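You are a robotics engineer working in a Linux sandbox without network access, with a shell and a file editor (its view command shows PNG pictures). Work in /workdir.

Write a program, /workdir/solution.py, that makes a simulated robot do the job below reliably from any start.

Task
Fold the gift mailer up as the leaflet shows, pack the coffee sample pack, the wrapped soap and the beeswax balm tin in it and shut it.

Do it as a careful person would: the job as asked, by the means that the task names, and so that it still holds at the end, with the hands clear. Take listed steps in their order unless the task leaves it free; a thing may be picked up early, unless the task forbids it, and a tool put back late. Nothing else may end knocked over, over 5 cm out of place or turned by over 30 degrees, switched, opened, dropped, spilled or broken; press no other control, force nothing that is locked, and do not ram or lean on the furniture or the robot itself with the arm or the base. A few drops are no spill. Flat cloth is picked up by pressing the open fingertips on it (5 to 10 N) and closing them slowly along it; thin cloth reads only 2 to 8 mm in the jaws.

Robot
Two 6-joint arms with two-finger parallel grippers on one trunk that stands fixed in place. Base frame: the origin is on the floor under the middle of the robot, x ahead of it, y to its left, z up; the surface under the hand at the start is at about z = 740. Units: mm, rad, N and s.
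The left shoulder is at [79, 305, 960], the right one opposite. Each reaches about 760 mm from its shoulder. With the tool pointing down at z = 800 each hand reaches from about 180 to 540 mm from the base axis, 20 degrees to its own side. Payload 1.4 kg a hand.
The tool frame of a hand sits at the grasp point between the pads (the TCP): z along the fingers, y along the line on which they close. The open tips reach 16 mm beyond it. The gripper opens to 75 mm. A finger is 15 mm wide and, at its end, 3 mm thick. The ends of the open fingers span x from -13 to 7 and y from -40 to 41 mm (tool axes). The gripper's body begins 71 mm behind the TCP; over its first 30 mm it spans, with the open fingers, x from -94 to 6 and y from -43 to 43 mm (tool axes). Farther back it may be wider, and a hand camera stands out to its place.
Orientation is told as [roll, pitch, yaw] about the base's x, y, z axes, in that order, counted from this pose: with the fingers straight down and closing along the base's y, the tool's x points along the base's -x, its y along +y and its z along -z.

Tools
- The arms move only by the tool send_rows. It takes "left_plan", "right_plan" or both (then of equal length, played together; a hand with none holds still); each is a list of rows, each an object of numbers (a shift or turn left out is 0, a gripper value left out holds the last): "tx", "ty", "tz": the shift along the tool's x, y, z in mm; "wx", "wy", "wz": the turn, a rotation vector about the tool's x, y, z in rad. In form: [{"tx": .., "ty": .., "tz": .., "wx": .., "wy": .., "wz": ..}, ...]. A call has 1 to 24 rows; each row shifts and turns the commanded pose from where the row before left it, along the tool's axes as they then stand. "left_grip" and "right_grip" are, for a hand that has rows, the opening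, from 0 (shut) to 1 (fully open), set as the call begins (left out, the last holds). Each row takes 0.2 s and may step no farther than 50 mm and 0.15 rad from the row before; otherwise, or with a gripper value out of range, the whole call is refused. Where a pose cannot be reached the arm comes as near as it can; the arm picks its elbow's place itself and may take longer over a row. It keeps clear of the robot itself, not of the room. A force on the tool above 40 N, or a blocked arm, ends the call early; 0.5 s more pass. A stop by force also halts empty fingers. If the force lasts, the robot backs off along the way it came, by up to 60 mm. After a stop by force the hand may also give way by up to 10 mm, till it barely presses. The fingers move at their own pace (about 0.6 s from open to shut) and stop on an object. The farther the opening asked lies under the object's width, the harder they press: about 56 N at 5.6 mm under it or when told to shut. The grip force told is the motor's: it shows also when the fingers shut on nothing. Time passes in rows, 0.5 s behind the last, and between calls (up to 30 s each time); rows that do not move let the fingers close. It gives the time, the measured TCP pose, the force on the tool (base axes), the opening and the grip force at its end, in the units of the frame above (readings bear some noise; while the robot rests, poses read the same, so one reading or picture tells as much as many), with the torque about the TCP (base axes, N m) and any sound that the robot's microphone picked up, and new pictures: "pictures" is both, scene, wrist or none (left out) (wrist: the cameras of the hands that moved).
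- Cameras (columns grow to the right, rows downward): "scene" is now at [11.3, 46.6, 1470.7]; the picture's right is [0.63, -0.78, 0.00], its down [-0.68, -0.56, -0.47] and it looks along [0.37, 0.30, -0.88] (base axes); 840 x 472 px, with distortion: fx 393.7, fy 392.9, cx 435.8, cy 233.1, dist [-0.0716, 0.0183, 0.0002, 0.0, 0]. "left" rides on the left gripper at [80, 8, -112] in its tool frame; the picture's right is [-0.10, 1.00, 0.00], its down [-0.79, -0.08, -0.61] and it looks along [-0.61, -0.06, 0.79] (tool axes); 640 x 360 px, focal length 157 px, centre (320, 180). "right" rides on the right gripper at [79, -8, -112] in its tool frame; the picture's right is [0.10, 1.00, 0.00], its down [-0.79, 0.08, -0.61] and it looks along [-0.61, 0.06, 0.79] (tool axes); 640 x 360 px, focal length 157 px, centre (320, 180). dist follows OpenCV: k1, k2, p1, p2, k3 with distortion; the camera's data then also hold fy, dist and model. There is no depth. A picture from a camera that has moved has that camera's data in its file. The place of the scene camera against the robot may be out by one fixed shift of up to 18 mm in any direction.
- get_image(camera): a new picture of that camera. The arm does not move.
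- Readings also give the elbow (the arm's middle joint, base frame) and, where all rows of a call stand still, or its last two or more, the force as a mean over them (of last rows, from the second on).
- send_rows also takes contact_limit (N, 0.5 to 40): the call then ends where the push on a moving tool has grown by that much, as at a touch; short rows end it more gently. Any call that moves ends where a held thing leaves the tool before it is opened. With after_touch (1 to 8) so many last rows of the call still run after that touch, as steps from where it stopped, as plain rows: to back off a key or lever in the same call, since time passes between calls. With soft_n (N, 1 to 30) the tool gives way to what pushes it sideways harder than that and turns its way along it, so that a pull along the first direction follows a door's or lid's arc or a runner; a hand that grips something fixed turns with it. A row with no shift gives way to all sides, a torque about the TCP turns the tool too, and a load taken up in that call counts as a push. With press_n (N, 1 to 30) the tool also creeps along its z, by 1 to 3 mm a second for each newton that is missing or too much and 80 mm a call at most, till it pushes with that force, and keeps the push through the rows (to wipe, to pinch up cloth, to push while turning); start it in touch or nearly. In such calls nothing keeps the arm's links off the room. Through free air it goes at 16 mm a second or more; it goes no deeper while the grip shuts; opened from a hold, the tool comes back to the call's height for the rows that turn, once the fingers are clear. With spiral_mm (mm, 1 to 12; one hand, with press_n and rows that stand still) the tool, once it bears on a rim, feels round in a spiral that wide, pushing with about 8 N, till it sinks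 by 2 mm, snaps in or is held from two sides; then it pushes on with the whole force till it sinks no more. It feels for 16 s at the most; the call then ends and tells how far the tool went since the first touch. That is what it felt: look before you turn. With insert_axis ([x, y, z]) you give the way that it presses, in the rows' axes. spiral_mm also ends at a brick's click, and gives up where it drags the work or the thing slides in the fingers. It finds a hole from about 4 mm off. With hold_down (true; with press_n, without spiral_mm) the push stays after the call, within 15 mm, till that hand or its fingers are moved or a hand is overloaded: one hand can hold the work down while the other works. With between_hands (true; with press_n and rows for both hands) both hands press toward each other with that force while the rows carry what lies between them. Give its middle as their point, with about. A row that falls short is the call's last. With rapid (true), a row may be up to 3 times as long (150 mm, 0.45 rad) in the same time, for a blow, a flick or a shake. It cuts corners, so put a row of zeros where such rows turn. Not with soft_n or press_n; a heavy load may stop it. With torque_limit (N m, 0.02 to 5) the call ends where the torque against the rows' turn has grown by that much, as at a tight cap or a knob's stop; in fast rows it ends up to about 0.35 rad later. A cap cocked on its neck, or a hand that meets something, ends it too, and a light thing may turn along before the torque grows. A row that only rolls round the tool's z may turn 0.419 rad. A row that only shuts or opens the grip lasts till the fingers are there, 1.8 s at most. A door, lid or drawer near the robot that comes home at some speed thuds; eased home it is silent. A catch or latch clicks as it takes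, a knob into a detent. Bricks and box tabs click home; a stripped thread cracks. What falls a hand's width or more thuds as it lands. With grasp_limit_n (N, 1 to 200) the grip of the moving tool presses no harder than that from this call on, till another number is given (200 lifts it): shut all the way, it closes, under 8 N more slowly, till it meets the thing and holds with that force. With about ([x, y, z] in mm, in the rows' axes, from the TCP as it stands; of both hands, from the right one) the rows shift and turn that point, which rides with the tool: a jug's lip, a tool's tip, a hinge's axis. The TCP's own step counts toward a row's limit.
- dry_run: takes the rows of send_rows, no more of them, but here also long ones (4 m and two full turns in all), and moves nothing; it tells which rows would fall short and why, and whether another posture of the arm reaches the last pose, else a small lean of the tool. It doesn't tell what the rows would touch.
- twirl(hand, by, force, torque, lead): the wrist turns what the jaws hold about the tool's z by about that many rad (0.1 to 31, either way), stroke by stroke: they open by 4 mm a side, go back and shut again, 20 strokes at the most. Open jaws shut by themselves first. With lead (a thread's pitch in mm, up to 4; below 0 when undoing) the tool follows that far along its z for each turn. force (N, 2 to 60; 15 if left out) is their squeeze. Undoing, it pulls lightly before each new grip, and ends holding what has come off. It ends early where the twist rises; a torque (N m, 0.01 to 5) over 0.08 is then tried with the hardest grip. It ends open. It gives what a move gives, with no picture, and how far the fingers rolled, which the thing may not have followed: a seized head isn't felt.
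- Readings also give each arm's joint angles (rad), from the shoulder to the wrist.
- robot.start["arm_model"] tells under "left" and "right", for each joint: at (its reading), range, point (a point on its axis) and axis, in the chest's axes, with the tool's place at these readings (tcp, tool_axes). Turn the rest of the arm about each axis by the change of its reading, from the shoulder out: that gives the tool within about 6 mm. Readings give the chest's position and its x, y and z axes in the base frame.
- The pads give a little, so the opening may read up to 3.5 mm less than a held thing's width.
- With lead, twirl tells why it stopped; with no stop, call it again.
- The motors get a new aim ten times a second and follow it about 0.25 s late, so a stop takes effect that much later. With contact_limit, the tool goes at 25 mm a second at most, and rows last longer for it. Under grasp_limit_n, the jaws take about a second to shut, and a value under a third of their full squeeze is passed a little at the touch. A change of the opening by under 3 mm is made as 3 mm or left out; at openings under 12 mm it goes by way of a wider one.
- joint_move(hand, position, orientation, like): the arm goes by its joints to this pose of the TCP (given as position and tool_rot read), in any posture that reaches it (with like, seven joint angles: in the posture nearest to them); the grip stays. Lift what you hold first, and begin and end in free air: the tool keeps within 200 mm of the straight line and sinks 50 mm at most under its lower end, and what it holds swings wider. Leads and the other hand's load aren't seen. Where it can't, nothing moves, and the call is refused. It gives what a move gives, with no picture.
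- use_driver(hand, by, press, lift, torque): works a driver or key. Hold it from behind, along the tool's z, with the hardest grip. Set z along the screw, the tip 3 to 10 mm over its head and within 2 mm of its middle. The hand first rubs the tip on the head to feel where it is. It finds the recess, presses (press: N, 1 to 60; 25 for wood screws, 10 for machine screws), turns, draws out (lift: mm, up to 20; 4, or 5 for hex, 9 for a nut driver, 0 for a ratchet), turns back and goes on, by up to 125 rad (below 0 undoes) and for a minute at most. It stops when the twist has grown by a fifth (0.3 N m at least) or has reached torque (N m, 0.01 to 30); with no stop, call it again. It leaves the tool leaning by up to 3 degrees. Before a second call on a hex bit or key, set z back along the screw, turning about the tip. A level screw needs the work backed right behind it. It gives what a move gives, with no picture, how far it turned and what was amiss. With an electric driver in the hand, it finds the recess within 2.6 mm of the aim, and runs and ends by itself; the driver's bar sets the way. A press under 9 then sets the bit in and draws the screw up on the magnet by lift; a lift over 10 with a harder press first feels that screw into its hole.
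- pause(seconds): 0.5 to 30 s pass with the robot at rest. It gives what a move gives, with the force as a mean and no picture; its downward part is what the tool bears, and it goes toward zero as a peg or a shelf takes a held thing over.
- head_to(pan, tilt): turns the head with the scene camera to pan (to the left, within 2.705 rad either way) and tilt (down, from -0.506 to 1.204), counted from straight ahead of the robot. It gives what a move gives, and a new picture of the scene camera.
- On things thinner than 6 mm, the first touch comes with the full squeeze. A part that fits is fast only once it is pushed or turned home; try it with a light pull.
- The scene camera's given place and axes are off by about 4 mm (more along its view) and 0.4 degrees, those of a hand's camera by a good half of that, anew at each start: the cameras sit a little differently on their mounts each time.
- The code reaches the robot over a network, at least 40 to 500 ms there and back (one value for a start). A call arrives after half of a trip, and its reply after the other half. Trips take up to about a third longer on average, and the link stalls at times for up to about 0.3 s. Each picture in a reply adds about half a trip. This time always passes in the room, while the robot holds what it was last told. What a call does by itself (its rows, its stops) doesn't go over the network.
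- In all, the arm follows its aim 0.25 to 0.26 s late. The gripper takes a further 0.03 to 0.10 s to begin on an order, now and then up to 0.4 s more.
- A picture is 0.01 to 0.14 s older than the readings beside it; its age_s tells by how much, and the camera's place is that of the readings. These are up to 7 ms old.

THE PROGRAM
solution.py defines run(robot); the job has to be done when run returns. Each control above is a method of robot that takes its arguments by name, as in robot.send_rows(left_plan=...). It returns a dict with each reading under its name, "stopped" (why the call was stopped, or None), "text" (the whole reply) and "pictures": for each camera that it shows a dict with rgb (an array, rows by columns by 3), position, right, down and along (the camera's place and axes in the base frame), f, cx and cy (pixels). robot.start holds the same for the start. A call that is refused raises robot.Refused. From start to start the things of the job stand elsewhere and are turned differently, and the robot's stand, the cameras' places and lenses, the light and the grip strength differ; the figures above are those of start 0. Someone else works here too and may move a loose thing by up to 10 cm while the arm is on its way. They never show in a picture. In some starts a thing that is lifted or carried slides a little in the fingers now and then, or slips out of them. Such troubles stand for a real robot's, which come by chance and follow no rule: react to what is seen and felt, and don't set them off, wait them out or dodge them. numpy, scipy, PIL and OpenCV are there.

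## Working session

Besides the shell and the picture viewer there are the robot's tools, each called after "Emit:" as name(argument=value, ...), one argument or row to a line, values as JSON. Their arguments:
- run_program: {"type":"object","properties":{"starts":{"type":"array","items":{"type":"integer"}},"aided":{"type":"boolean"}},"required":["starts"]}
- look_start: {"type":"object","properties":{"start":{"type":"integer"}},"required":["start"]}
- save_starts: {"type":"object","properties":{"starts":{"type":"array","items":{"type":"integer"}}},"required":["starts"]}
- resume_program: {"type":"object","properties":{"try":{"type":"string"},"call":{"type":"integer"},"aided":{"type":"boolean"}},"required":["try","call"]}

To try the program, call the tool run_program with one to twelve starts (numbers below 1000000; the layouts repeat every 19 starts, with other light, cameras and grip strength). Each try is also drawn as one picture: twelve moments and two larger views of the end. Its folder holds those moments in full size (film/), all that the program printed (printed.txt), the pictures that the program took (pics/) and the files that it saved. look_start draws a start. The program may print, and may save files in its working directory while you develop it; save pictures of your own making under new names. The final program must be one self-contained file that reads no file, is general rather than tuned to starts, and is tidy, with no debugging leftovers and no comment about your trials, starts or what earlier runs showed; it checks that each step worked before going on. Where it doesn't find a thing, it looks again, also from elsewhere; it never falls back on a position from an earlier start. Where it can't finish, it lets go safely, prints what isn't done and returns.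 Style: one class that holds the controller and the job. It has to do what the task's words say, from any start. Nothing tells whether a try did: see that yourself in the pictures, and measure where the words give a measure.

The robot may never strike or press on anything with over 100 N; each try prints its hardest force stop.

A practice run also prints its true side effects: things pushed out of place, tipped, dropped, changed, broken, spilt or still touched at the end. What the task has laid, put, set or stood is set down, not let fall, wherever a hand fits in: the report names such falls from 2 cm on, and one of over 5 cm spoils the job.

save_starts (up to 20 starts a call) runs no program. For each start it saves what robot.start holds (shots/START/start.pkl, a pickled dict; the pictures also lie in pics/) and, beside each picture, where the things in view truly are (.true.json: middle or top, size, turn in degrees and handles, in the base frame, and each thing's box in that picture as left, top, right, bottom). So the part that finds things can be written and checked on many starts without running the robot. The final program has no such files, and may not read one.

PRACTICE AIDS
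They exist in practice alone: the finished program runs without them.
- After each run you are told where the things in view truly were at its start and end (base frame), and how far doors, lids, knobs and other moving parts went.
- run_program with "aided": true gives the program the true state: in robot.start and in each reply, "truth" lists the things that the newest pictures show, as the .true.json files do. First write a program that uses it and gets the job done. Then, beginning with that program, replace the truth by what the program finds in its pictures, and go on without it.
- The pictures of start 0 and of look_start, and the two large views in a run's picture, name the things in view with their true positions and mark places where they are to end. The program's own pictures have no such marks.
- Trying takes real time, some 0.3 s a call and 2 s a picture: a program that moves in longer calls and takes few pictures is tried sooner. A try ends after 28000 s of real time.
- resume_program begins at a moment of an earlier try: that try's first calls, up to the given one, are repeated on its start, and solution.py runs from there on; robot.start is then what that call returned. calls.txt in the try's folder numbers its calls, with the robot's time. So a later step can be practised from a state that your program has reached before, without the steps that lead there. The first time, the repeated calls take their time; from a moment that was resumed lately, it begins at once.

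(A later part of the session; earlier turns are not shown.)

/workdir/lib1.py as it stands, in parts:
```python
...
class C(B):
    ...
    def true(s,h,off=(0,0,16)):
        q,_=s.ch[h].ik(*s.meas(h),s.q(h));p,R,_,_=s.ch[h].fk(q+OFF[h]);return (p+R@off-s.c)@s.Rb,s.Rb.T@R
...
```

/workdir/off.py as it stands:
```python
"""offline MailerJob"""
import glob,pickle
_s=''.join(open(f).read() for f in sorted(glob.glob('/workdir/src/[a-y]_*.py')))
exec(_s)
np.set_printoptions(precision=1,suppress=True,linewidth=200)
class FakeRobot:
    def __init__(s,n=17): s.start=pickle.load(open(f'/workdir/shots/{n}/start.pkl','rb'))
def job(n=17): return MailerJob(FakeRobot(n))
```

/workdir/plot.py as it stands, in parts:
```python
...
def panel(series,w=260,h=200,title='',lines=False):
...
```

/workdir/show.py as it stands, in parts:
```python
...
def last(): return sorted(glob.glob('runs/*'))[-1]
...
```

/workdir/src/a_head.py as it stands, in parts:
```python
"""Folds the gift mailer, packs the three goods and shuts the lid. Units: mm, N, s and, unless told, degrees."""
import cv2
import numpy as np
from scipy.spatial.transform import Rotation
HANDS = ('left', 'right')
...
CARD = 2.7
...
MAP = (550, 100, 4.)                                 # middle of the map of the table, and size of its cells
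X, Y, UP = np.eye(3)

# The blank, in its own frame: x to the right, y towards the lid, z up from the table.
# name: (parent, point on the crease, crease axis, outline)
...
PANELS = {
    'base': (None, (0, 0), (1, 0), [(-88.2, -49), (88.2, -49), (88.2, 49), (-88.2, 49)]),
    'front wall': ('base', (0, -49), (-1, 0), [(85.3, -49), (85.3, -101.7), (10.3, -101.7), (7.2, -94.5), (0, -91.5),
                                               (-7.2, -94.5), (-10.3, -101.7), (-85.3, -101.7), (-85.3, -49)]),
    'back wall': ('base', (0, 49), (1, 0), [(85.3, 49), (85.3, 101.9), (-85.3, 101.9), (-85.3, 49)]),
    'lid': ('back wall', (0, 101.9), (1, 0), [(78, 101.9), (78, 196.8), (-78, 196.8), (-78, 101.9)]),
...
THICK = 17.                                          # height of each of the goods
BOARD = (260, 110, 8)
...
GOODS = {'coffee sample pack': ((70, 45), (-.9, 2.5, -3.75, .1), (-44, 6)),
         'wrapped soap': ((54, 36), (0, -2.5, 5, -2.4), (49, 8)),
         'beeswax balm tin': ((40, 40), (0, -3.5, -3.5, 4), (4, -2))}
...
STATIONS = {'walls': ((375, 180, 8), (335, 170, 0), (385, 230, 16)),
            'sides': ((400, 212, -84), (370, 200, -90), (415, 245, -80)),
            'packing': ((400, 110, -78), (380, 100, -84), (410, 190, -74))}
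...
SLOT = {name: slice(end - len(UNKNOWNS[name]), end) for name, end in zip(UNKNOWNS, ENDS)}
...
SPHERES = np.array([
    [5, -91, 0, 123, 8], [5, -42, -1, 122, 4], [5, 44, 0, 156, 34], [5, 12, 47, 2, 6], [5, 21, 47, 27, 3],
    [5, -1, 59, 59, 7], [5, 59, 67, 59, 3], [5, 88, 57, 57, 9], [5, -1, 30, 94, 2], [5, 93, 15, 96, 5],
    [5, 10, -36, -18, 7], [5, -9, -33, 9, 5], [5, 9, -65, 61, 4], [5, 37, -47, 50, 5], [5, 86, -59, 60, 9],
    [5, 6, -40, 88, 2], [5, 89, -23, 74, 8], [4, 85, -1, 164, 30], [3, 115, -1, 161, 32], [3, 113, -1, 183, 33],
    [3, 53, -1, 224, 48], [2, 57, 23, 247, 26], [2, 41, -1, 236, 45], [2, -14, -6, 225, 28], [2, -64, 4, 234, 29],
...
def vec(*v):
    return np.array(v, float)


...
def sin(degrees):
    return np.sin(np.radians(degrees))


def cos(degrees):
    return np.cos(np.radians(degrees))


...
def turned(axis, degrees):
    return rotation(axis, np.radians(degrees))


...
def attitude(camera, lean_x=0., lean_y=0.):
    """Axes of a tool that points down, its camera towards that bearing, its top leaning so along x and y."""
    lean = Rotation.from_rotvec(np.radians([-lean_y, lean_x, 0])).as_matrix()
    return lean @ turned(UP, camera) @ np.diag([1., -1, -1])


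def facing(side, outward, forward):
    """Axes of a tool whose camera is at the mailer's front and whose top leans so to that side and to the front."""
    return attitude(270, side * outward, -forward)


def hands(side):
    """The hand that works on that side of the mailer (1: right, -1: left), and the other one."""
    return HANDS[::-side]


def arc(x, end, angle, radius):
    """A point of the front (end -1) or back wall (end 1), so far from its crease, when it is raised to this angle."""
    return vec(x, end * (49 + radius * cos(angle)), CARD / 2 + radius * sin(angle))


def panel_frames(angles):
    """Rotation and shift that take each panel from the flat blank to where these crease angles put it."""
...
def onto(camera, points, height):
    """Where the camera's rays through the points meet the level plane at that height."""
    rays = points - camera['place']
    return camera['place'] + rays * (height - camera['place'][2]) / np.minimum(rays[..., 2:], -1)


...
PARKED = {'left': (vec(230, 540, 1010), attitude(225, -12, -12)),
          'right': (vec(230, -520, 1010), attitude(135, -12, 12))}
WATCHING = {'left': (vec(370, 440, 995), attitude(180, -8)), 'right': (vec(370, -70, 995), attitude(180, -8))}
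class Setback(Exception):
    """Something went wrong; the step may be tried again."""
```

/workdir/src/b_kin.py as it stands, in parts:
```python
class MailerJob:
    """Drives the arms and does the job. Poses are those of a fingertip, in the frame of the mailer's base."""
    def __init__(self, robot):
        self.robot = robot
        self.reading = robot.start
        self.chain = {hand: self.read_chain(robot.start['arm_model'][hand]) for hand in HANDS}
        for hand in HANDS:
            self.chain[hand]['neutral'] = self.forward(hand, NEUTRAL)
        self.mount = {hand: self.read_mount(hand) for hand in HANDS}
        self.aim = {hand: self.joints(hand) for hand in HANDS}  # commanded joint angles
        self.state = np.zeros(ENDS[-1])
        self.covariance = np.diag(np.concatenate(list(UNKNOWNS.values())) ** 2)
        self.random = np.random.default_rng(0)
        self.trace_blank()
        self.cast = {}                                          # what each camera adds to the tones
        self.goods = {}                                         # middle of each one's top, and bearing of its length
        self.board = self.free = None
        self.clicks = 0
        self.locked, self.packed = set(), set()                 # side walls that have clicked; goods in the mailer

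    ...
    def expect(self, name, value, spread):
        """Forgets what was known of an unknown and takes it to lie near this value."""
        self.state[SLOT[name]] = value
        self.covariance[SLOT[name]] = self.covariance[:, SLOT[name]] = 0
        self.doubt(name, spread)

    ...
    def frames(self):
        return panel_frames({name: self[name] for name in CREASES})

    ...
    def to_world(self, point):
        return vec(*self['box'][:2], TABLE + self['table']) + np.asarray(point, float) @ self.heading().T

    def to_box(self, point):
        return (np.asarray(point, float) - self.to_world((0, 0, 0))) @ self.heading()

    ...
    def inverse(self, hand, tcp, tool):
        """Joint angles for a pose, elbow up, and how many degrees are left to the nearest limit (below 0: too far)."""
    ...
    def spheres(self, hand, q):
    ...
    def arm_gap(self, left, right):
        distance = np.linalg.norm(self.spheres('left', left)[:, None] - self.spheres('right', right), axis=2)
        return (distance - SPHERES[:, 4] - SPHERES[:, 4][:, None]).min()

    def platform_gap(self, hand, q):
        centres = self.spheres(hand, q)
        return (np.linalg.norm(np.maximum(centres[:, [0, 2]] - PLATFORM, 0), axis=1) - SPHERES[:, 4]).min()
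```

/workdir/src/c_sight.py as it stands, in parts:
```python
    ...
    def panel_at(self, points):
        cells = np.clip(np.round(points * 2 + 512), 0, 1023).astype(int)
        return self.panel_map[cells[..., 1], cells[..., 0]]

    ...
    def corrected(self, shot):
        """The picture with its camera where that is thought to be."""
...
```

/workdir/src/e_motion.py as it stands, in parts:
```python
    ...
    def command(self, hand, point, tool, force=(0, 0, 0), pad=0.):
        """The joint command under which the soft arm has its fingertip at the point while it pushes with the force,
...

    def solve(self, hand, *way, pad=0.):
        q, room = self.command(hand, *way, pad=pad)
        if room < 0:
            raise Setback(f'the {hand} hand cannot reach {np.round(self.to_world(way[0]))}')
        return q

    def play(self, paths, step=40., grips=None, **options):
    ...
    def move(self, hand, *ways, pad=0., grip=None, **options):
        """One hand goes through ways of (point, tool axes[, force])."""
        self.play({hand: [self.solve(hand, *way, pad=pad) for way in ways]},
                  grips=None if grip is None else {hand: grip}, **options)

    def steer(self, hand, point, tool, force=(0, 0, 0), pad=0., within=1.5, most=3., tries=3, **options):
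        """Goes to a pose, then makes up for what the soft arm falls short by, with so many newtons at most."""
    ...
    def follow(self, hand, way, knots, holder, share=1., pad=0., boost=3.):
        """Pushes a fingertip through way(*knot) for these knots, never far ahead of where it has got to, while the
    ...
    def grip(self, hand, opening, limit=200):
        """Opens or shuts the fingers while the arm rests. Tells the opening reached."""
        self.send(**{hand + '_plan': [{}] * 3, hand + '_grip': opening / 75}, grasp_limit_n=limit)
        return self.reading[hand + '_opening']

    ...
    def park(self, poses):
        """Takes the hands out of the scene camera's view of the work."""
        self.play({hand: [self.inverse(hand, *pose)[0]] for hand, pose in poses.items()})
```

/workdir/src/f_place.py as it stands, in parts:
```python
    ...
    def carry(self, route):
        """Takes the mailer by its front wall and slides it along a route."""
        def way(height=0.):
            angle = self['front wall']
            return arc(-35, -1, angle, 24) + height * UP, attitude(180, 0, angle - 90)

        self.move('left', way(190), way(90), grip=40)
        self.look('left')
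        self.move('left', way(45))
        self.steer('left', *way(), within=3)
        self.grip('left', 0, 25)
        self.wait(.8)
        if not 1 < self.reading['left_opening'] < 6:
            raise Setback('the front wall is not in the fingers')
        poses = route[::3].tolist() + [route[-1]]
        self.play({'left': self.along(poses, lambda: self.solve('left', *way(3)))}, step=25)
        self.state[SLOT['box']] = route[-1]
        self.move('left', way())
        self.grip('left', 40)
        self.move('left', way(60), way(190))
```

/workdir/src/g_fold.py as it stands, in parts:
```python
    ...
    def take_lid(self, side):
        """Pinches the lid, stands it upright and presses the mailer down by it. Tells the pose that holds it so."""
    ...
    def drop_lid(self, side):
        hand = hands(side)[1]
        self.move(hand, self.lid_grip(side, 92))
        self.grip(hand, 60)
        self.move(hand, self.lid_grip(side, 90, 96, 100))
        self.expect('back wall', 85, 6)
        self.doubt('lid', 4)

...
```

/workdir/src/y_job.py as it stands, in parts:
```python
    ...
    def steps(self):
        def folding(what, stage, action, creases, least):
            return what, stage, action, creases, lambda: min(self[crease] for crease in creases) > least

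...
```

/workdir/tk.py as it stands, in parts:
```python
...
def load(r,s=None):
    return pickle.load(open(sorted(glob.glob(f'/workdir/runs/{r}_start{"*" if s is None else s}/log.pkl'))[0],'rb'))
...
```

Emit:
resume_program(
  try="081_start5",
  call=116,
  aided=true,
)

```text
start 5: the program ran to its end; ended at 483 s after 127 calls; force stops 0; side effects: none; picture: runs/082_start5/film.png
truly, at the start (base frame, mm): gift mailer middle [506.0, 123.0, 741.0], turned -73.0 degrees; coffee sample pack middle [518.0, -233.0, 756.0], turned -87.0 degrees; gift mailer inside top [509.0, 124.0, 743.0], turned -73.0 degrees; wrapped soap middle [431.0, -237.0, 756.0], turned -87.0 degrees; beeswax balm tin middle [358.0, -241.0, 756.0], turned -87.0 degrees; goods board middle [443.0, -237.0, 744.0], turned -87.0 degrees; gift mailer front wall middle [433.0, 101.0, 741.0], turned to 0.0 degrees (shut 90.0, open 0.0); gift mailer left front ear middle [404.0, 203.0, 741.0], turned to -0.0 degrees (shut 90.0, open 0.0); gift mailer right front ear middle [465.0, 0.0, 741.0], turned to -0.0 degrees (shut 90.0, open 0.0); gift mailer left outer wall middle [473.0, 233.0, 741.0], turned to -0.0 degrees (shut 90.0, open 0.0); gift mailer right outer wall middle [538.0, 13.0, 741.0], turned to -0.0 degrees (shut 90.0, open 0.0); gift mailer right inner wall middle [555.0, -44.0, 741.0], turned to 0.0 degrees (shut 90.0, open 0.0); gift mailer left wall top middle [464.0, 262.0, 741.0], turned to -0.0 degrees (shut 90.0, open 0.0); gift mailer right wall top middle [547.0, -16.0, 741.0], turned to -0.0 degrees (shut 90.0, open 0.0); gift mailer left inner wall middle [456.0, 289.0, 741.0], turned to -0.0 degrees (shut 90.0, open 0.0); gift mailer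 back wall middle [578.0, 145.0, 741.0], turned to -0.0 degrees (shut 90.0, open 0.0)
truly, at the end (base frame, mm): gift mailer middle [403.0, 217.0, 741.0], turned -84.0 degrees; coffee sample pack middle [518.0, -233.0, 756.0], turned -87.0 degrees; gift mailer inside top [407.0, 218.0, 743.0], turned -84.0 degrees; wrapped soap middle [431.0, -237.0, 756.0], turned -87.0 degrees; beeswax balm tin middle [358.0, -241.0, 756.0], turned -87.0 degrees; gift mailer left lid wing middle [442.0, 318.0, 842.0], turned to 0.2 degrees (shut 90.0, open 0.0); gift mailer left wall top middle [394.0, 302.0, 795.0], turned to 81.3 degrees (shut 90.0, open 0.0); gift mailer tuck flap middle [442.0, 221.0, 910.0], turned to 24.9 degrees (shut 90.0, open 0.0); gift mailer right lid wing middle [462.0, 127.0, 842.0], turned to -0.0 degrees (shut 90.0, open 0.0); gift mailer left outer wall middle [393.0, 305.0, 768.0], turned to 89.5 degrees (shut 90.0, open 0.0); gift mailer left inner wall middle [394.0, 298.0, 770.0], turned to 97.8 degrees (shut 90.0, open 0.0); gift mailer right inner wall middle [421.0, 44.0, 743.0], turned to 0.0 degrees (shut 90.0, open 0.0); gift mailer lid middle [452.0, 222.0, 842.0], turned to 1.1 degrees (shut 90.0, open 0.0); gift mailer right wall top middle [418.0, 73.0, 742.0], turned to 0.0 degrees (shut 90.0, open 0.0); gift mailer right front ear middle [383.0, 125.0, 767.0], turned to 77.3 degrees (shut 90.0, open 0.0); gift mailer right outer wall middle [415.0, 103.0, 742.0], turned to 0.7 degrees (shut 90.0, open 0.0)
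truly, parts that move: gift mailer front wall turns from 90 (shut) to 0 (open) degrees: 0 at the start, 0 to 143.3 on the way, 88.4 at the end; gift mailer left front ear turns from 90 (shut) to 0 (open) degrees: -0 at the start, -14.4 to 142.2 on the way, 89.4 at the end; gift mailer right front ear turns from 90 (shut) to 0 (open) degrees: -0 at the start, -14.4 to 136.7 on the way, 77.3 at the end; gift mailer left outer wall turns from 90 (shut) to 0 (open) degrees: -0 at the start, -0 to 90.5 on the way, 89.5 at the end; gift mailer right outer wall turns from 90 (shut) to 0 (open) degrees: -0 at the start, -0 to 1.2 on the way, 0.7 at the end; gift mailer right inner wall turns from 90 (shut) to 0 (open) degrees: 0 at the start, 0 to 0 on the way, 0 at the end; gift mailer left wall top turns from 90 (shut) to 0 (open) degrees: -0 at the start, -0 to 91 on the way, 81.3 at the end; gift mailer right wall top turns from 90 (shut) to 0 (open) degrees: -0 at the start, -0 to -0 on the way, 0 at the end
 look 118 l 0.99 box [365. 198.   7.] err [ 7.6 -2.4  0.2] 
 survey 128 0.99 box [396. 217. -83.] err [ 7.  -1.9 -0.1] tf=25 
 look 130 l 0.95 box [396. 217. -83.] err [ 7.7 -1.6 -0.2] 
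 look 134 r 0.99 box [396. 217. -83.] err [ 8.2 -1.3 -0.1] 
 look 140 r 0.99 box [396. 217. -83.] err [ 8.1 -2.5 -0.2] 
 survey 150 0.81 box [397. 217. -83.] err [ 7.3 -1.9 -0.2] tf=25 
== checkpoint 4 150 box [397. 217. -83.] err [ 7.3 -1.9 -0.2] tf=25
 look 152 r 0.94 box [397. 217. -83.] err [ 7.7 -1.1 -0.7] bw=71(77)
 look 156 l 0.95 box [397. 217. -83.] err [ 7.2 -1.2  0. ] bw=71(77)
 look 162 l 0.65 box [397. 217. -83.] err [ 8.8 -0.7 -0.1] bw=71(76)
 survey 173 0.90 box [397. 217. -83.] err [ 7.9 -1.9 -0.5] tf=25 lfe=78 lbe=78(83) 
== checkpoint 5 173 box [397. 217. -83.] err [ 7.9 -1.9 -0.5] tf=25 lfe=78 lbe=78(83)
 look 175 r 0.90 box [397. 217. -83.] err [ 8.2 -1.9 -0.5] fw=82(85) bw=72(76)
 look 184 l 0.99 box [401. 218. -83.] err [ 6.1 -1.5 -0.5] 
 look 192 l 0.97 box [403. 217. -84.] err [ 5.3 -1.3 -0.1] lwt=5(0) liw=4(0)
!! 206 ['stopped in row 3 (left hand): the held thing left the tool; the commanded pose is now the measured one']
!! 207 ['heard: click']
lock [-85.1  -0.1   7. ] 9.4 3.7
Trying again to roll the left side wall: the left hand cannot reach [333. 293. 833.].
 survey 219 0.98 box [403. 217. -84.] err [ 9.3  0.  -0.4] tf=25 low=90 lwt=81 liw=98 rfe=77 
== checkpoint 6 219 box [403. 217. -84.] err [ 9.3  0.  -0.4] tf=25 low=90 lwt=81 liw=98 rfe=77
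Trying again to roll the right side wall: the left hand cannot reach [458. 372. 911.].
 survey 225 0.98 box [403. 217. -84.] err [ 9.5 -0.1 -0.4] tf=25 low=90 lwt=81 liw=98 rfe=77 
Trying again to roll the right side wall: the left hand cannot reach [458. 372. 911.].
 survey 231 0.99 box [403. 217. -84.] err [ 9.6 -0.4 -0.4] tf=25 low=90 lwt=81 liw=98 rfe=77 
Trying again to roll the right side wall: the left hand cannot reach [458. 372. 911.].
 survey 237 0.99 box [403. 217. -84.] err [ 9.8 -0.4 -0.5] tf=25 low=90 lwt=81 liw=98 rfe=77 
Trying again to roll the right side wall: the left hand cannot reach [458. 372. 911.].
 survey 243 0.98 box [403. 217. -84.] err [ 9.8 -0.3 -0.4] tf=25 low=90 lwt=81 liw=98 rfe=77 
NOT DONE could not roll the right side wall
```

```bash
cd /workdir
cat > t20.py <<'E'
from off import *
import json
def layout(n):
    T={}
    for f in glob.glob(f'shots/{n}/pics/*.true.json'):
        d=json.load(open(f));d=d if isinstance(d,list) else d.get('things',d.get('truth'))
        for t in d: T[t['name']]=t
    return T
if __name__=='__main__':
  j=job(17);j.state[:]=0
  for n in range(19):
    T=layout(n);out=[]
    for name in GOODS:
        if name not in T: out.append('?');continue
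        t=T[name];P=vec(*t['centre'][:2],12);o=f"{name[:3]} {P[:2].round()} {t['yaw']:.0f}"
        for h in HANDS[::-1]:
          for lean in (36,):
            best=-99
            for b in t['yaw']+(np.arange(0,360,15) if 'tin' in name else np.array([0,180])):
                R=attitude(b,lean*cos(b),lean*sin(b))
                best=max(best,min(j.command(h,P+z*UP,R)[1] for z in(0,75)))
            o+=f' {h[0]}{best:.0f}'
        out.append(o)
    print(n,' | '.join(out))
  print(T['coffee sample pack'],T['wrapped soap'])
E
python t20.py
```

```text
0 cof [448. -82.] -168 r57 l39 | wra [430.   3.] -168 r53 l53 | bee [414.  74.] -168 r73 l59
1 cof [ 460. -103.] -82 r39 l53 | wra [ 374. -114.] -82 r42 l66 | bee [ 302. -124.] -82 r34 l33
2 cof [ 403. -112.] -2 r37 l37 | wra [ 400. -199.] -2 r34 l-26 | bee [ 398. -272.] -2 r42 l-40
3 cof [562. -87.] -76 r-26 l-34 | wra [ 477. -108.] -76 r29 l53 | bee [ 407. -126.] -76 r52 l67
4 cof [ 321. -233.] -178 r-4 l-48 | wra [ 318. -146.] -178 r-5 l-5 | bee [316. -73.] -178 r40 l40
5 cof [ 518. -233.] -87 r23 l-99 | wra [ 431. -237.] -87 r23 l-50 | bee [ 358. -241.] -87 r40 l31
6 cof [ 626. -140.] -88 r-76 l-99 | wra [ 539. -143.] -88 r27 l-80 | bee [ 466. -146.] -88 r61 l52
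7 cof [ 616. -164.] -118 r35 l-99 | wra [ 539. -123.] -118 r59 l-99 | bee [475. -89.] -118 r65 l63
8 cof [ 405. -133.] 83 r55 l48 | wra [ 491. -144.] 83 r47 l-42 | bee [ 563. -153.] 83 r71 l-60
9 cof [ 467. -207.] -117 r58 l-99 | wra [ 390. -167.] -117 r41 l-3 | bee [ 325. -134.] -117 r40 l45
10 cof [421. -87.] 103 r38 l64 | wra [506. -68.] 103 r25 l49 | bee [577. -52.] 103 r62 l20
11 cof [495. -70.] 128 r22 l62 | wra [563. -17.] 128 r-77 l54 | bee [621.  28.] 128 r-18 l23
12 cof [ 513. -255.] -101 r37 l-99 | wra [ 428. -239.] -101 r40 l-81 | bee [ 356. -225.] -101 r40 l50
13 cof [ 307. -287.] 91 r11 l-10 | wra [ 394. -285.] 91 r15 l-79 | bee [ 467. -283.] 91 r56 l-99
14 cof [ 441. -227.] -120 r53 l-99 | wra [ 365. -183.] -120 r33 l-2 | bee [ 302. -147.] -120 r32 l34
15 cof [ 457. -180.] -83 r28 l-5 | wra [ 371. -191.] -83 r28 l57 | bee [ 298. -200.] -83 r28 l31
16 cof [ 479. -204.] -86 r27 l-63 | wra [ 392. -211.] -86 r27 l21 | bee [ 319. -217.] -86 r31 l41
17 cof [ 437. -128.] -81 r35 l55 | wra [ 351. -141.] -81 r37 l56 | bee [ 279. -152.] -81 r22 l24
18 cof [ 279. -133.] 152 r-9 l-9 | wra [319. -56.] 152 r4 l4 | bee [353.   9.] 152 r59 l56
{'name': 'coffee sample pack', 'centre': [279.0, -133.0, 756.0], 'size': [45.0, 70.0, 17.0], 'yaw': 152.0, 'tilt': 0, 'foot_top_z': [748.0, 765.0], 'box': [83, 106, 139, 142]} {'name': 'wrapped soap', 'centre': [319.0, -56.0, 756.0], 'size': [54.0, 36.0, 17.0], 'yaw': 152.0, 'tilt': 0, 'foot_top_z': [748.0, 765.0], 'box': [149, 127, 177, 157]}
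```

```bash
cd /workdir && cat > t21.py <<'E'
from t20 import *
j=job(17);j.state[:]=0
for n in range(19):
    T=layout(n);out=[]
    for name in GOODS:
        t=T[name];P=vec(*t['centre'][:2],12);o=f"{name[:3]} {P[:2].round()} {t['yaw']:.0f}"
        for h in HANDS[::-1]:
          r=[]
          for lean in (36,24,46):
            best=-99
            for b in t['yaw']+90*('cof' in name)+(np.arange(0,360,15) if 'tin' in name else np.array([0,180])):
                R=attitude(b,lean*cos(b),lean*sin(b))
                best=max(best,min(j.command(h,P+z*UP,R)[1] for z in(0,60)))
            r.append(round(best))
          o+=f' {h[0]}{r}'
          if h=='right' and r[0]>8: o='';break
        if o: out.append(o)
    if out: print(n,' | '.join(out))
E
python t21.py
```

```text
4 wra [ 318. -146.] -178 r[-5, 3, -9] l[-5, 3, -9]
11 wra [563. -17.] 128 r[-72, -76, -73] l[56, -17, 61] | bee [621.  28.] 128 r[-14, -99, 48] l[27, -57, 57]
13 cof [ 307. -287.] 91 r[-9, -3, -9] l[-99, -99, -99]
18 wra [319. -56.] 152 r[4, 11, 1] l[4, 11, 1]
```

```bash
cd /workdir && cat > src/h_pack.py <<'E'

    # ---- Packing

    def ground(self, place):
        """Height of what one of the goods lies on at this place."""
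        x, y, _ = np.abs(self.to_box(place))
        on_board = (place @ (1, 1j, 0) - self.board[0]) / self.board[1]
        if x < 80 and y < 48:
            return CARD
        return BOARD[2] * (abs(on_board.real) < BOARD[0] / 2 and abs(on_board.imag) < BOARD[1] / 2)

    def locate(self, name, shot, radius):
        """Looks for one of the goods within this distance of where it was. Tells whether it showed."""
        score, place, bearing = self.spot(name, shot, self.goods[name][0], radius, 2.)
        if score > .55:
            place = onto(self.corrected(shot), place, self.to_world(UP * (self.ground(place) + THICK))[2])
            score, *self.goods[name] = self.spot(name, shot, place, 8, 1.)
        print('locate', name, shot['name'], round(score, 2), self.to_box(place), bearing - self['box'][2])
        return score > .55

    def is_packed(self, name):
        """Finds one of the goods anywhere on the table, and tells whether it lies well inside the mailer."""
        self.park(PARKED)
        shot = self.shoot('scene')
        if not (self.locate(name, shot, 30) or self.locate(name, shot, 130) or self.locate(name, shot, 400)):
            raise Setback(f'the {name} is not to be seen')
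        x, y, _ = self.to_box(self.goods[name][0])
        return abs(x) < 62 and abs(y - 4) < 30

    def choose_grasp(self, name):
        """A hand, and its lean and axes, to take one of the goods across its width as it has to go into the mailer."""
        (place, bearing), (length, width) = self.goods[name], GOODS[name][0]
        point, options = self.to_box(place) - 12 * UP, []
        for hand in HANDS:
            for lean in (36, 44, 28, 20, 12, 4):
                for camera in bearing - self['box'][2] + np.arange(0, 360, 15 if length == width else 180):
                    tool = attitude(camera, lean * cos(camera), lean * sin(camera))
                    room = min(self.command(hand, point + height * UP, tool)[1] for height in (0, 75))
                    if room > 2:
                        options.append((min(room, 30) / 3 - abs(lean - 36) - 6 * (hand == 'left'), hand, lean, camera))
        if not options:
            raise Setback(f'the {name} is out of reach')
        return max(options)[1:]

    def pack(self, name):
        """Picks one of the goods up and sets it down in its place in the mailer."""
        (length, width), _, slot = GOODS[name]
        if self.is_packed(name):
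            return
        hand, lean, camera = self.choose_grasp(name)

        def above(height):
            place, bearing = self.goods[name]
            turn = camera + (length != width) * ((bearing - self['box'][2] - camera + 90) % 180 - 90)
            return self.to_box(place) + (height - THICK) * UP, attitude(turn, lean * cos(turn), lean * sin(turn))

        def check_grip():
            if abs(self.reading[hand + '_opening'] - width) > 7:
                raise Setback(f'the {name} is not in the fingers')

        self.move(hand, above(190), grip=min(width + 24, 75), grasp_limit_n=200)
        for height, radius in (100, 24), (40, 12):
            self.move(hand, above(height), step=30)
            if not self.locate(name, self.shoot(hand), radius):
                raise Setback(f'the {name} is no longer where it was')
        self.steer(hand, *above(24), step=20)
        point, tool = above(7)
        self.steer(hand, point, tool, step=10)
        self.move(hand, (point - 8 * UP, tool), (point - 8 * UP, tool, -4 * UP), step=6)
        point[2] = self.tip(hand)[2] + 3
        self.move(hand, (point + 3 * UP, tool))
        self.steer(hand, point, tool, within=1)
        self.grip(hand, 0, 25)
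        self.wait(.6)
        print('grip', hand, lean, point, self.reading[hand + '_opening'], self.reading[hand + '_grip_force'])
        check_grip()
        self.move(hand, (point + 20 * UP, tool), step=10)
        check_grip()
        self.move(hand, (point + 75 * UP, tool), step=20)
        inward, forward = -slot[0] / 5, np.clip(lean, 32, 40)
        point = vec(*slot, CARD + 4 + (width * sin(abs(inward)) + length * sin(abs(forward - lean))) / 2)
        self.move(hand, (point + (0, -60, 80), facing(1, inward, 46)), step=25)
        check_grip()
        self.look(hand, 'scene')
        self.steer(hand, point + (0, -6, 66), facing(1, inward, 46), step=15)
        check_grip()
        self.move(hand, (point + (0, -2, 28), facing(1, inward, 40)), step=15)
        self.steer(hand, point, facing(1, inward, forward), step=10, most=1.5)
        self.grip(hand, self.reading[hand + '_opening'] + 7)
        self.goods[name] = self.to_world((*slot, CARD + THICK)), self['box'][2] + 90
        self.move(hand, (point + (0, -6, 28), facing(1, inward, forward)), (point + (0, -25, 70), facing(1, inward, 46)),
                  (point + (0, -80, 125), facing(1, inward, 46)), (point + (0, -100, 200), facing(1, 0, 15)), step=20)
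E
cat > src/i_shut.py <<'E'

    # ---- Shutting

    def on_lid(self, panel, x, y, gap, lid, tuck=0.):
        """A point so far off the outside of the lid or the tuck flap at these angles, and the way into that panel."""
        turn, shift = panel_frames({'back wall': 90, 'lid': lid, 'tuck flap': tuck})[panel]
        return turn @ vec(x, y, -gap) + shift, turn[:, 2]

    def astride(self, lid, tuck, tilt, opening, push=0., press=0., slack=0., up=0., x=0.):
        """The open fingers over the corner of lid and tuck flap: one pushes on the flap, one presses on the lid."""
        corner, into_lid = self.on_lid('lid', x, 196.8 + CARD / 2, 0, lid)
        into_flap = turned(X, tuck) @ into_lid
        radius = (opening - slack) * cos(lid - tilt) / sin(max(tuck, 90))
        return (corner + radius * np.cross(into_flap, X) + turned(X, tilt) @ vec(0, opening / 2, 2 + up),
                turned(X, tilt) @ attitude(0, 42), push * into_flap + press * into_lid)

    def take_tuck(self):
        """Pinches the creased tuck flap with the right hand and presses the mailer down by it."""
        def way(lid, back=0.):
            tuck = self['tuck flap']
            tool = turned(X, lid + tuck) @ attitude(0, 48)
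            return self.on_lid('tuck flap', 40, 196.8 + 24, -CARD / 2, lid, tuck)[0] - back * tool[:, 2], tool

        self.move('right', way(0, 100), grip=50, grasp_limit_n=200)
        self.look('right')
        self.steer('right', *way(self['lid'] + self['back wall'] - 90), step=20)
        self.grip('right', 0)
        self.wait(.5)
        if not 1 < self.reading['right_opening'] < 6:
            raise Setback('the tuck flap is not in the fingers')
        holder = *way(0), -6 * UP
        self.steer('right', *holder, step=8, within=3)
        self.expect('back wall', 89, 3)
        self.expect('lid', 1, 3)
        return holder

    def fold_wing(self, side):
        """Sweeps a wing of the lid in, far enough for it to spring back to square."""
        hand, other = hands(side)

        def way(angle, gap=4., push=None, back=0.):
            along, across = vec(side * cos(angle), -sin(angle), 0), vec(side * sin(angle), cos(angle), 0)
            tool = (turned(UP, -side * np.clip(angle - 110, 0, 40) / 2)
                    @ attitude(90 - 90 * side, side * (60 + .3 * np.clip(angle - 100, 0, 40))))
            return (vec(side * 77.5, 48, 98) + 31 * along + gap * across - back * tool[:, 2], tool,
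                    -(1.5 + angle / 90 if push is None else push) * across)

        holder = self.take_lid(side) if side > 0 else self.take_tuck()
        start = max(self[f'{hand} lid wing'] - 10, 0)
        self.move(hand, way(start, 20, 0, 80), grip=0)
        self.look(hand, shift=4)
        self.move(hand, way(start, 20, 0), step=30)
        self.steer(hand, *way(start, 14, 0))
        self.expect(f'{hand} lid wing', 88, 10)
        print('wing', self.follow(hand, way, [(start,), (152,)], holder))
        self.wait(4)
        self.move(hand, way(125, 4, 1.5), way(100, 4, .3), way(85, 8, 0), way(85, 20, 0), step=15)
        self.move(other, holder)
        self.move(hand, way(85, 20, 0, 70), step=30)
        if side > 0:
            self.drop_lid(side)
        else:
            self.move(other, holder[:2])
            self.grip(other, 40)
            self.move(other, (holder[0] - 90 * holder[1][:, 2], holder[1]))

    def crease_tuck(self):
        """Bends the tuck flap over, so that later it yields before the lid does."""
        def way(tuck, up=0., push=None):
            push = min(tuck / 10 - 1, 2.9 + tuck / 45) if push is None else push
            return self.astride(2, tuck, 4, 36, push, 0, np.interp(tuck, (95, 105), (5, 2)), up, 25)

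        holder = self.take_lid(1)
        start = max(self['tuck flap'] - 5, 20)
        point, tool, _ = way(start)
        self.move('right', (point + (90, 16, 9), tool), grip=36)
        self.look('right', shift=4)
        self.move('right', (point + (0, 16, 4), tool), step=25)
        self.steer('right', point + (0, 10, 4), tool)
        self.expect('tuck flap', 72, 10)
        print('tuck', self.follow('right', way, [(start,), (121,)], holder))
        self.wait(3)
        self.move('right', way(95, 0, 2.5), way(70, 0, .3), way(58, 8, 0), step=15)
        self.move('left', holder)
        point, tool, _ = way(58, 14)
        self.move('right', (point, tool), (point + (90, 0, 20), tool), step=30)
        self.drop_lid(1)

    def shut(self):
        """Keeps the tuck flap bent under while it swings the lid down, and then presses the lid home."""
        def bent(lid, tuck, tilt, flap_moment, lid_moment):
            radius = 31 * cos(lid - tilt) / sin(tuck)
            lever = 95 - 31 * sin(lid - tilt) + radius * cos(tuck)
            push = flap_moment / radius
            return self.astride(lid, tuck, tilt, 31, push, max(lid_moment - push * (radius + 95 * cos(tuck)), 0) / lever)

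        def rear(lid, tilt, press):
            point, into_lid = self.on_lid('lid', 0, 101.9 + 70, 3, lid)
            return point, turned(X, tilt) @ attitude(0, 42), press * into_lid

        spot, grasp, load = holder = vec(-85, -5, 56), facing(-1, 30, 22), vec(2, 0, -14)
        self.move('left', (spot + (-50, -30, 120), grasp), (spot + (-10, -10, 50), grasp), grip=0, step=30)
        self.look('left')
        self.steer('left', spot + 8 * UP, grasp, step=25)
        self.move('left', (spot, grasp, -3 * UP), holder, step=8)
        point, tool, _ = self.astride(0, self['tuck flap'], 4, 40, slack=8, up=12)
        self.move('right', (point + (60, 0, 50), tool), grip=40)
        self.look('right', shift=3)
        start = self['tuck flap'] - 6
        self.steer('right', *self.astride(self['lid'] + self['back wall'] - 90, self['tuck flap'], 4, 40, slack=8, up=12))
        if not self.follow('right', lambda tuck, push: self.astride(0, tuck, 4, 40, push, slack=8),
                           [(start, 0), (max(start + 8, 80), 1), (max(start + 12, 95), 2.8), (111, 4.3)], holder, .5):
            raise Setback('the tuck flap does not bend under')
        self.grip('right', 31)
        self.expect('lid', 45, 20)
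        if not self.follow('right', bent, [(1, 112, 4, 150, 20), (15, 112, 8, 150, 60), (45, 112, 25, 150, 110),
                                           (67, 110, 40, 145, 145)], holder, .5):
            raise Setback('the lid does not swing down')
        self.move('right', rear(68, 30, 2.5), rear(69, 15, 3), pad=-15.5, step=8)
        print('down', self.follow('right', rear, [(69, 15, 3), (78, 0, 5), (90, -8, 7)], holder, .5, -15.5, 6))
        self.move('right', rear(91, -8, 12), pad=-15.5, step=8)
        self.wait(8)
        point, tool, _ = rear(90, -8, 0)
        self.move('right', (point, tool), (point + 20 * UP, tool), (point + (60, 0, 110), tool), pad=-15.5, step=15)
        self.move('left', (spot, grasp), (spot + 20 * UP, grasp), (spot + (-50, -30, 120), grasp), step=15)
        self.expect('lid', 90, 5)
        self.expect('tuck flap', 88, 5)
E
python - <<'E'
def sub(f,a,b):
    s=open(f).read();assert s.count(a)==1,(f,a,s.count(a));open(f,'w').write(s.replace(a,b))
open('src/y_job.py','a').write('''        for name in GOODS:
            yield f'pack the {name}', 'packing', lambda: self.pack(name), [], lambda: self.is_packed(name)
        yield folding('fold in the right wing', 'packing', lambda: self.fold_wing(1), ['right lid wing'], 80)
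        yield folding('crease the tuck flap', 'packing', self.crease_tuck, ['tuck flap'], 60)
        yield folding('fold in the left wing', 'packing', lambda: self.fold_wing(-1), ['left lid wing'], 80)
        yield folding('shut the lid', 'packing', self.shut, ['lid'], 85)
''')
sub('src/e_motion.py','''    def solve(self, hand, *way, pad=0.):
        q, room = self.command(hand, *way, pad=pad)
        if room < 0:
            raise Setback(f'the {hand} hand cannot reach {np.round(self.to_world(way[0]))}')
        return q
''','''    def solve(self, hand, point, tool, *force, pad=0.):
        """The joint command for a pose, with the tool turned a little about its fingertip if it is out of reach else."""
        for give in (0, 2, 4, 7, 10, 14, 19):
            q, room = max((self.command(hand, point, turned(axis, give) @ tool, *force, pad=pad)
                           for axis in (AXES if give else [UP])), key=lambda option: option[1])
            if room > 0:
                return q
        raise Setback(f'the {hand} hand cannot reach {np.round(self.to_world(point))}')
''')
sub('src/a_head.py',"X, Y, UP = np.eye(3)\n","X, Y, UP = np.eye(3)\nAXES = [np.array(v) / np.linalg.norm(v) for v in itertools.product((-1, 0, 1), repeat=3) if any(v)]\n")
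sub('src/a_head.py',"import cv2\n","import itertools\n\nimport cv2\n")
sub('src/b_kin.py',"self.locked, self.packed = set(), set()                 # side walls that have clicked; goods in the mailer","self.locked = set()                                     # side walls that have clicked")
E
cat > dry.py <<'E'
"""offline rehearsal: records ways per step, and clearance of hands to the tall panels"""
from off import *
class Dry(MailerJob):
    def __init__(s,n=17):
        MailerJob.__init__(s,FakeRobot(n));s.ways=[];s.last={};s.stage='';s.reading=dict(s.reading);s.q={h:s.inverse(h,*WATCHING[h])[0] for h in HANDS};s.paths=[];s.open={h:75 for h in HANDS}
    def solve(s,hand,point,tool,*f,pad=0.):
        s.ways.append((s.stage,hand,np.array(point),tool,f,pad));s.last[hand]=(np.array(point)-tool[:,1]*pad,tool)
        return s.command(hand,point,tool,pad=pad)[0]
    def tip(s,h,pad=0.): p,R=s.last[h];return p+R[:,1]*pad
    def posture(s,h): return s.q[h]
    def play(s,paths,step=40,grips=None,**k):
        s.open.update(grips or {})
        for i in range(max(map(len,paths.values()))):
            new={**s.q,**{h:p[min(i,len(p)-1)] for h,p in paths.items()}};s.paths.append((s.stage,s.q,new,s.state.copy(),dict(s.open),list(paths)));s.q=new
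        for h in grips or {}: s.reading[h+'_opening']=max(grips[h],2.2)
    def grip(s,h,o,l=200): s.reading[h+'_opening']=max(o,s.width);s.open[h]=max(o,s.width);s.clicks+=1
    def wait(s,t): pass
    def look(s,*a,**k): pass
    def shoot(s,n): pass
    def locate(s,*a): return True
    def is_packed(s,n): s.park(PARKED);return False
    def survey(s,*a): s.park(WATCHING)
def rehearse(st=None,n=17,only=None):
    import io,contextlib
    from t20 import layout
    j=Dry(n);T=layout(n);j.goods={g:(vec(*T[g]['centre'][:2],765),T[g]['yaw']+90*('cof' in g)) for g in GOODS};last=None
    for what,stage,action,cr,done in j.steps():
        pose=(st or {}).get(stage,STATIONS[stage][0]);j.width=2.2
        with contextlib.redirect_stdout(io.StringIO()):
            if last and last!=stage: j.stage='carry to '+stage;j.carry(np.linspace(j['box'],pose,10));j.survey()
            j.state[SLOT['box']]=pose;last=stage;j.stage=what;j.width=53 if 'prise' in what else GOODS[what[9:]][0][1] if 'pack' in what else 2.2
            action();j.survey()
        if 'tuck' in what and 'prise' in what: j.expect('tuck flap',25,1)
    return j
def near(j,state,hand,q,op):
    """least distance of the hand's bulk (not the last 25 mm of the fingers) to lid, wings, tuck"""
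    keep=j.state;j.state=state;F=j.frames();tcp,R=j.forward(hand,q)[:2]
    pts=np.concatenate([(np.array([(x,y,1.35) for x in range(-125,126,8) for y in range(102,245,8) if j.panel_at(vec(x,y))==list(PANELS).index(p)])@F[p][0].T+F[p][1]) for p in('lid','tuck flap','left lid wing','right lid wing')])
    W=j.to_world(pts);j.state=keep
    big=SPHERES[:,4]>20;d=(np.linalg.norm(j.spheres(hand,q)[big][:,None]-W,axis=2)-SPHERES[big,4][:,None]).min()
    L=(W-tcp)@R;box=lambda lo,hi:np.linalg.norm(np.maximum(np.maximum(np.array(lo)-L,L-hi),0),axis=1).min()
    w=op/2
    return min(d,box((-94,-43,-150),(7,43,-71)),box((7,-28,-140),(105,28,-85)),box((-94,-w-25,-71),(7,w+25,-48))),np.linalg.norm(L-(0,0,8),axis=1).min()
if __name__=='__main__':
    j=rehearse();rep={}
    for st,a,b,state,op,hs in j.paths:
        r=rep.setdefault(st,dict(gap=999,bulk=(999,),plat=999))
        for f in np.linspace(0,1,6)[1:]:
            q={h:a[h]+f*(b[h]-a[h]) for h in HANDS};r['gap']=min(r['gap'],j.arm_gap(q['left'],q['right']))
            for h in hs:
                d=near(j,state,h,q[h],op[h])[0];r['plat']=min(r['plat'],j.platform_gap(h,q[h]))
                if d<r['bulk'][0]: k=j.state;j.state=state;t,R=j.forward(h,q[h])[:2];r['bulk']=(round(d),h,j.to_box(t+R[:,2]*16).round(),f);j.state=k
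    for st,r in rep.items(): print(st,round(r['gap']),round(r['plat']),*r['bulk'])
    stage={w:s for w,s,*_ in j.steps()}
    for st in stage:
        j.state[SLOT['box']]=STATIONS[stage[st]][0]
        rs=[(round(j.command(h,p,R,*f,pad=pad)[1]),h,p.round()) for s,h,p,R,f,pad in j.ways if s==st]
        print(st,*[x for x in sorted(rs,key=lambda r:r[0])[:3] if x[0]<10])
E
python dry.py
```

```text
prise up the front wall 41 87 72 left [-30. -67.  23.] 0.2
prise up the tuck flap 223 70 19 left [-20. 212.  23.] 0.2
raise the walls 20 41 0 left [-29. 137.   7.] 0.2
carry to sides 36 80 0 left [-45.   9.  28.] 0.6000000000000001
fold in the right ears 31 75 4 right [64. 26. 11.] 1.0
fold in the left ears 16 29 3 left [-64.  26.  11.] 1.0
roll the left side wall 80 17 0 right [60. 48. 93.] 0.2
roll the right side wall 83 33 5 right [85.  8. 18.] 0.6000000000000001
carry to packing 12 121 6 left [-35. -50.  25.] 1.0
pack the coffee sample pack 226 15 9 right [-44.   6.  10.] 1.0
pack the wrapped soap 297 25 7 right [49.  8. 10.] 1.0
pack the beeswax balm tin 265 13 19 right [ 4. -2.  7.] 1.0
fold in the right wing 111 171 9 left [-60.  45. 111.] 1.0
crease the tuck flap 75 171 9 left [-60.  45. 111.] 1.0
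fold in the left wing 68 71 25 left [-52.  30.  98.] 1.0
shut the lid 31 70 0 right [ -0. -33.  74.] 0.2
prise up the front wall
prise up the tuck flap
raise the walls
fold in the right ears
fold in the left ears
roll the left side wall (3, 'left', array([-86., -60., 101.]))
roll the right side wall (0, 'left', array([-150.,   60.,  172.])) (4, 'left', array([-142.,   49.,  168.])) (4, 'left', array([-142.,   43.,  168.]))
pack the coffee sample pack (-15, 'right', array([-44., -94., 210.])) (4, 'right', array([-44., -54.,  90.])) (4, 'right', array([-44., -74., 135.]))
pack the wrapped soap (8, 'right', array([ 49., -72., 135.]))
pack the beeswax balm tin (3, 'right', array([  4., -82., 132.])) (4, 'right', array([  4., -62.,  87.]))
fold in the right wing
crease the tuck flap (1, 'right', array([ 25.,  69., 186.])) (9, 'right', array([ 25.,  63., 186.]))
fold in the left wing
shut the lid (9, 'left', array([-85.,  -5.,  56.])) (9, 'left', array([-85.,  -5.,  56.])) (9, 'left', array([-85.,  -5.,  56.]))
```

```bash
cd /workdir && python - <<'E'
def sub(f,a,b):
    s=open(f).read();assert s.count(a)==1,(f,a,s.count(a));open(f,'w').write(s.replace(a,b))
sub('src/f_place.py',"return arc(-35, -1, angle, 24) + height * UP, attitude(180, 0, angle - 90)","return arc(-35, -1, angle, 26) + height * UP, turned(X, 90 - angle) @ attitude(180, -18)")
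sub('src/f_place.py',"        self.move('left', way(190), way(90), grip=40)\n","        self.park({'right': PARKED['right']})\n        self.move('left', way(190), way(90), grip=40)\n")
sub('src/h_pack.py',"(point + (0, -100, 200), facing(1, 0, 15))","(point + (0, -70, 190), facing(1, 0, 30))")
E
cat > t22.py <<'E'
from dry import *
import sys
j=rehearse();stage={w:s for w,s,*_ in j.steps()}
def uniq(names):
    W=[];seen=set()
    for s,h,p,R,f,pad in j.ways:
        if s in names and not ('pack' in s and abs(p[0])+abs(p[1])>160):
            k=(h,*np.round(p/8),*np.round(R.ravel()*8),*np.round(np.ravel(f)/4))
            if k not in seen: seen.add(k);W.append((h,p,R,f,pad))
    return W
def room(W,pose):
    j.state[SLOT['box']]=pose;return min(j.command(h,p,R,*f,pad=pad)[1] for h,p,R,f,pad in W)
def table(title,names,xs,ys,yaws):
    W=uniq(names);print(title,len(W),'x:',xs,'yaws',yaws)
    for y in ys: print(y,' | '.join(' '.join(f'{max(room(W,(x,y,a)),-99):3.0f}' for x in xs) for a in yaws))
S=lambda *k:[s for s in stage if any(x in s for x in k)]
if __name__=='__main__':
    table('walls',S('prise','raise'),(335,355,375,395,415),(140,180,220,260,300),(-10,0,10,20))
    table('right',S('right ears','right side'),(350,375,400,425),(170,210,250,290),(-110,-97,-84,-72))
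    table('left',S('left ears','left side'),(350,375,400,425),(170,210,250,290),(-110,-97,-84,-72))
    table('pack',S('pack the'),(375,400,425,450),(70,110,150,190,230),(-97,-84,-72,-60))
    table('shut',S('wing','crease','shut'),(350,375,400,425),(70,110,150,190,230),(-97,-84,-72,-60))
E
time python t22.py
```

```text
walls 76 x: (335, 355, 375, 395, 415) yaws (-10, 0, 10, 20)
140   2  -2  -6 -12 -26 |  12  14  11   9   6 |  -9  -0  10  20  23 |  -9  -9  -9 -11 -41
180  -7 -12 -18 -29 -41 |   7   5   2  -1  -5 |  -9  -0  10  16   9 |  -9  -9  -9 -35 -65
220 -18 -30 -32 -53 -79 |  -2  -5  -8 -13 -21 |  -9  -0   8   4 -22 |  -9 -13 -39 -67 -96
260 -34 -46 -70 -95 -99 | -13 -17 -25 -31 -42 |  -9  -1  -9 -34 -60 | -26 -52 -78 -99 -99
300 -70 -93 -99 -99 -99 | -34 -33 -48 -69 -91 | -10 -27 -51 -76 -99 | -71 -95 -99 -99 -99
right 61 x: (350, 375, 400, 425) yaws (-110, -97, -84, -72)
170 -27 -35 -67 -99 |  -9  -7 -13 -28 |  -9   1  11   9 |  -9  -6 -45 -85
210 -39 -56 -93 -99 | -12 -18 -33 -37 |  -9   1   1  -2 |  -9 -31 -68 -99
250 -51 -87 -99 -99 | -23 -37 -39 -73 |  -8  -7 -10 -21 | -25 -61 -98 -99
290 -96 -99 -99 -99 | -40 -47 -79 -99 | -14 -18 -24 -53 | -60 -95 -99 -99
left 61 x: (350, 375, 400, 425) yaws (-110, -97, -84, -72)
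170  -8 -39 -79 -99 |  -3   1   5 -26 |  -9  -3   3  15 |  -9  -9  -9 -10
210 -24 -61 -99 -99 |  -2   1 -18 -54 |  -9  -3   3  13 |  -9  -9  -9 -34
250 -62 -88 -99 -99 | -11 -21 -50 -86 |  -9  -3 -17 -37 |  -9  -9 -29 -64
290 -99 -99 -99 -99 | -69 -79 -91 -99 | -36 -53 -72 -92 | -33 -51 -71 -99
pack 23 x: (375, 400, 425, 450) yaws (-97, -84, -72, -60)
70  -9   2  -4 -20 |  -9   2   9  19 |  -7   4  13  24 |  -0   9  19  30
110 -29 -42 -56 -72 |  -9   2  -3 -18 |  -7   4  13  24 |  -0   9  19  30
150 -86 -99 -99 -99 | -30 -42 -56 -71 |  -7   4  -9 -25 |  -0   9  19  13
190 -99 -99 -99 -99 | -87 -99 -99 -99 | -37 -49 -63 -78 |  -0  -7 -21 -37
230 -99 -99 -99 -99 | -99 -99 -99 -99 | -95 -99 -99 -99 | -48 -61 -75 -91
shut 104 x: (350, 375, 400, 425) yaws (-97, -84, -72, -60)
70  -4  -3  -5 -12 |  -9   3  11  15 |  -9  -9 -14 -50 | -51 -92 -99 -99
110 -13 -12 -15 -27 |  -9   1   3  -3 |  -9  -9 -26 -59 | -59 -99 -99 -99
150 -20 -19 -26 -36 | -11  -8  -5 -34 |  -9 -28 -59 -92 | -70 -99 -99 -99
190 -26 -29 -41 -52 | -19 -16 -39 -70 | -36 -65 -96 -99 | -95 -99 -99 -99
230 -32 -45 -48 -84 | -25 -51 -80 -99 | -78 -99 -99 -99 | -99 -99 -99 -99
real	0m8.766s
user	0m8.923s
sys	0m0.024s
```

```bash
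cd /workdir && cat > t23.py <<'E'
from t22 import *
def give(h,p,R,f,pad):
    for g in (0,2,4,7,10,14,19):
        if any(j.command(h,p,turned(a,g)@R,*f,pad=pad)[1]>2 for a in (AXES[::1] if g else [UP])): return g
    return 99
def table(title,names,xs,ys,yaws):
    W=uniq(names);print(title,'x:',xs,'yaws',yaws,' (give contact/free)')
    for y in ys:
        row=[]
        for a in yaws:
            c=[]
            for x in xs:
                j.state[SLOT['box']]=x,y,a;g=[0,0]
                for w in sorted(W,key=lambda w:j.command(w[0],w[1],w[2],*w[3],pad=w[4])[1])[:10]:
                    k=int(not(w[3] and np.any(w[3][0])))
                    g[k]=max(g[k],give(*w))
                    if g[k]==99: break
                c.append(f'{g[0]:2d}/{g[1]:<2d}' if max(g)<99 else '  -  ')
            row.append(' '.join(c))
        print(y,' | '.join(row))
table('walls',S('prise','raise'),(340,370,400),(140,180,220,260,300),(0,8,16))
table('right',S('right ears','right side'),(350,375,400,425),(170,210,250,290),(-97,-84,-75))
table('left',S('left ears','left side'),(350,375,400,425),(170,210,250,290),(-97,-84,-75))
table('pack',S('pack the'),(375,400,425),(70,110,150,190),(-90,-80,-70))
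table('shut',S('wing','crease','shut'),(375,400,425),(70,110,150,190),(-90,-80,-70))
E
time python t23.py
```

```text
walls x: (340, 370, 400) yaws (0, 8, 16)  (give contact/free)
140  0/0   0/0   0/0  |  0/4   0/0   0/0  |   -    0/14  0/0 
180  0/0   0/0   0/2  |  0/4   0/0   0/0  |   -    0/14  2/2 
220  0/4   0/7   2/10 |  0/4   0/0   0/0  |   -    2/14  7/7 
260  2/10  4/14  7/14 |  0/7   0/7   7/7  |   -    7/7  14/14
300 10/19 10/19   -   |  2/19  7/14 14/10 | 10/7  14/14   -  
right x: (350, 375, 400, 425) yaws (-97, -84, -75)  (give contact/free)
170 14/19  0/7   0/7   0/10 | 10/4   0/2   0/0   0/0  | 10/4   2/0   0/4   0/10
210 14/19  0/10  0/14  0/14 | 10/4   0/2   0/2   0/2  | 10/4   2/2   0/7   0/14
250 14/19  0/19  2/19  4/19 |  7/7   0/7   0/7   0/7  | 10/4   2/7   0/10  2/19
290  4/19   -     -     -   |  7/10  2/14  4/14  7/14 | 10/7   2/14  4/19   -  
left x: (350, 375, 400, 425) yaws (-97, -84, -75)  (give contact/free)
170  7/4   0/2   0/0   0/4  | 14/19  0/7   0/0   0/0  |   -    7/19  0/7   0/0 
210  7/4   0/2   0/4   0/10 | 14/19  0/7   0/0   0/0  |   -    7/19  0/7   0/2 
250  4/4   0/4   2/10  7/14 | 14/19  0/7   0/4   4/7  |   -    7/19  0/7   4/7 
290 14/14 10/14 14/14 14/19 | 14/19  7/10 10/14 14/14 |   -    7/19 10/14 14/14
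pack x: (375, 400, 425) yaws (-90, -80, -70)  (give contact/free)
70  0/19  0/4   0/0  |  0/19  0/0   0/0  |  0/14  0/0   0/0 
110  0/19  0/4   0/7  |  0/19  0/0   0/0  |  0/14  0/0   0/0 
150  0/19  0/14  0/14 |  0/19  0/7   0/7  |  0/14  0/0   0/2 
190   -    0/19   -   |  0/19  0/14  0/14 |  0/14  0/7   0/10
shut x: (375, 400, 425) yaws (-90, -80, -70)  (give contact/free)
70  0/0   0/0   0/0  |  4/0   0/0   0/0  | 14/4   4/7   4/10
110  0/4   0/4   0/4  |  4/0   0/0   0/4  | 10/2   2/7   7/10
150  2/10  2/10  0/10 |  2/4   0/4   4/10 | 10/7   7/10 10/14
190  7/14  7/14  4/14 |  2/10  4/10 10/14 |  7/14 10/19 14/19
real	0m25.451s
user	0m25.627s
sys	0m0.028s
```

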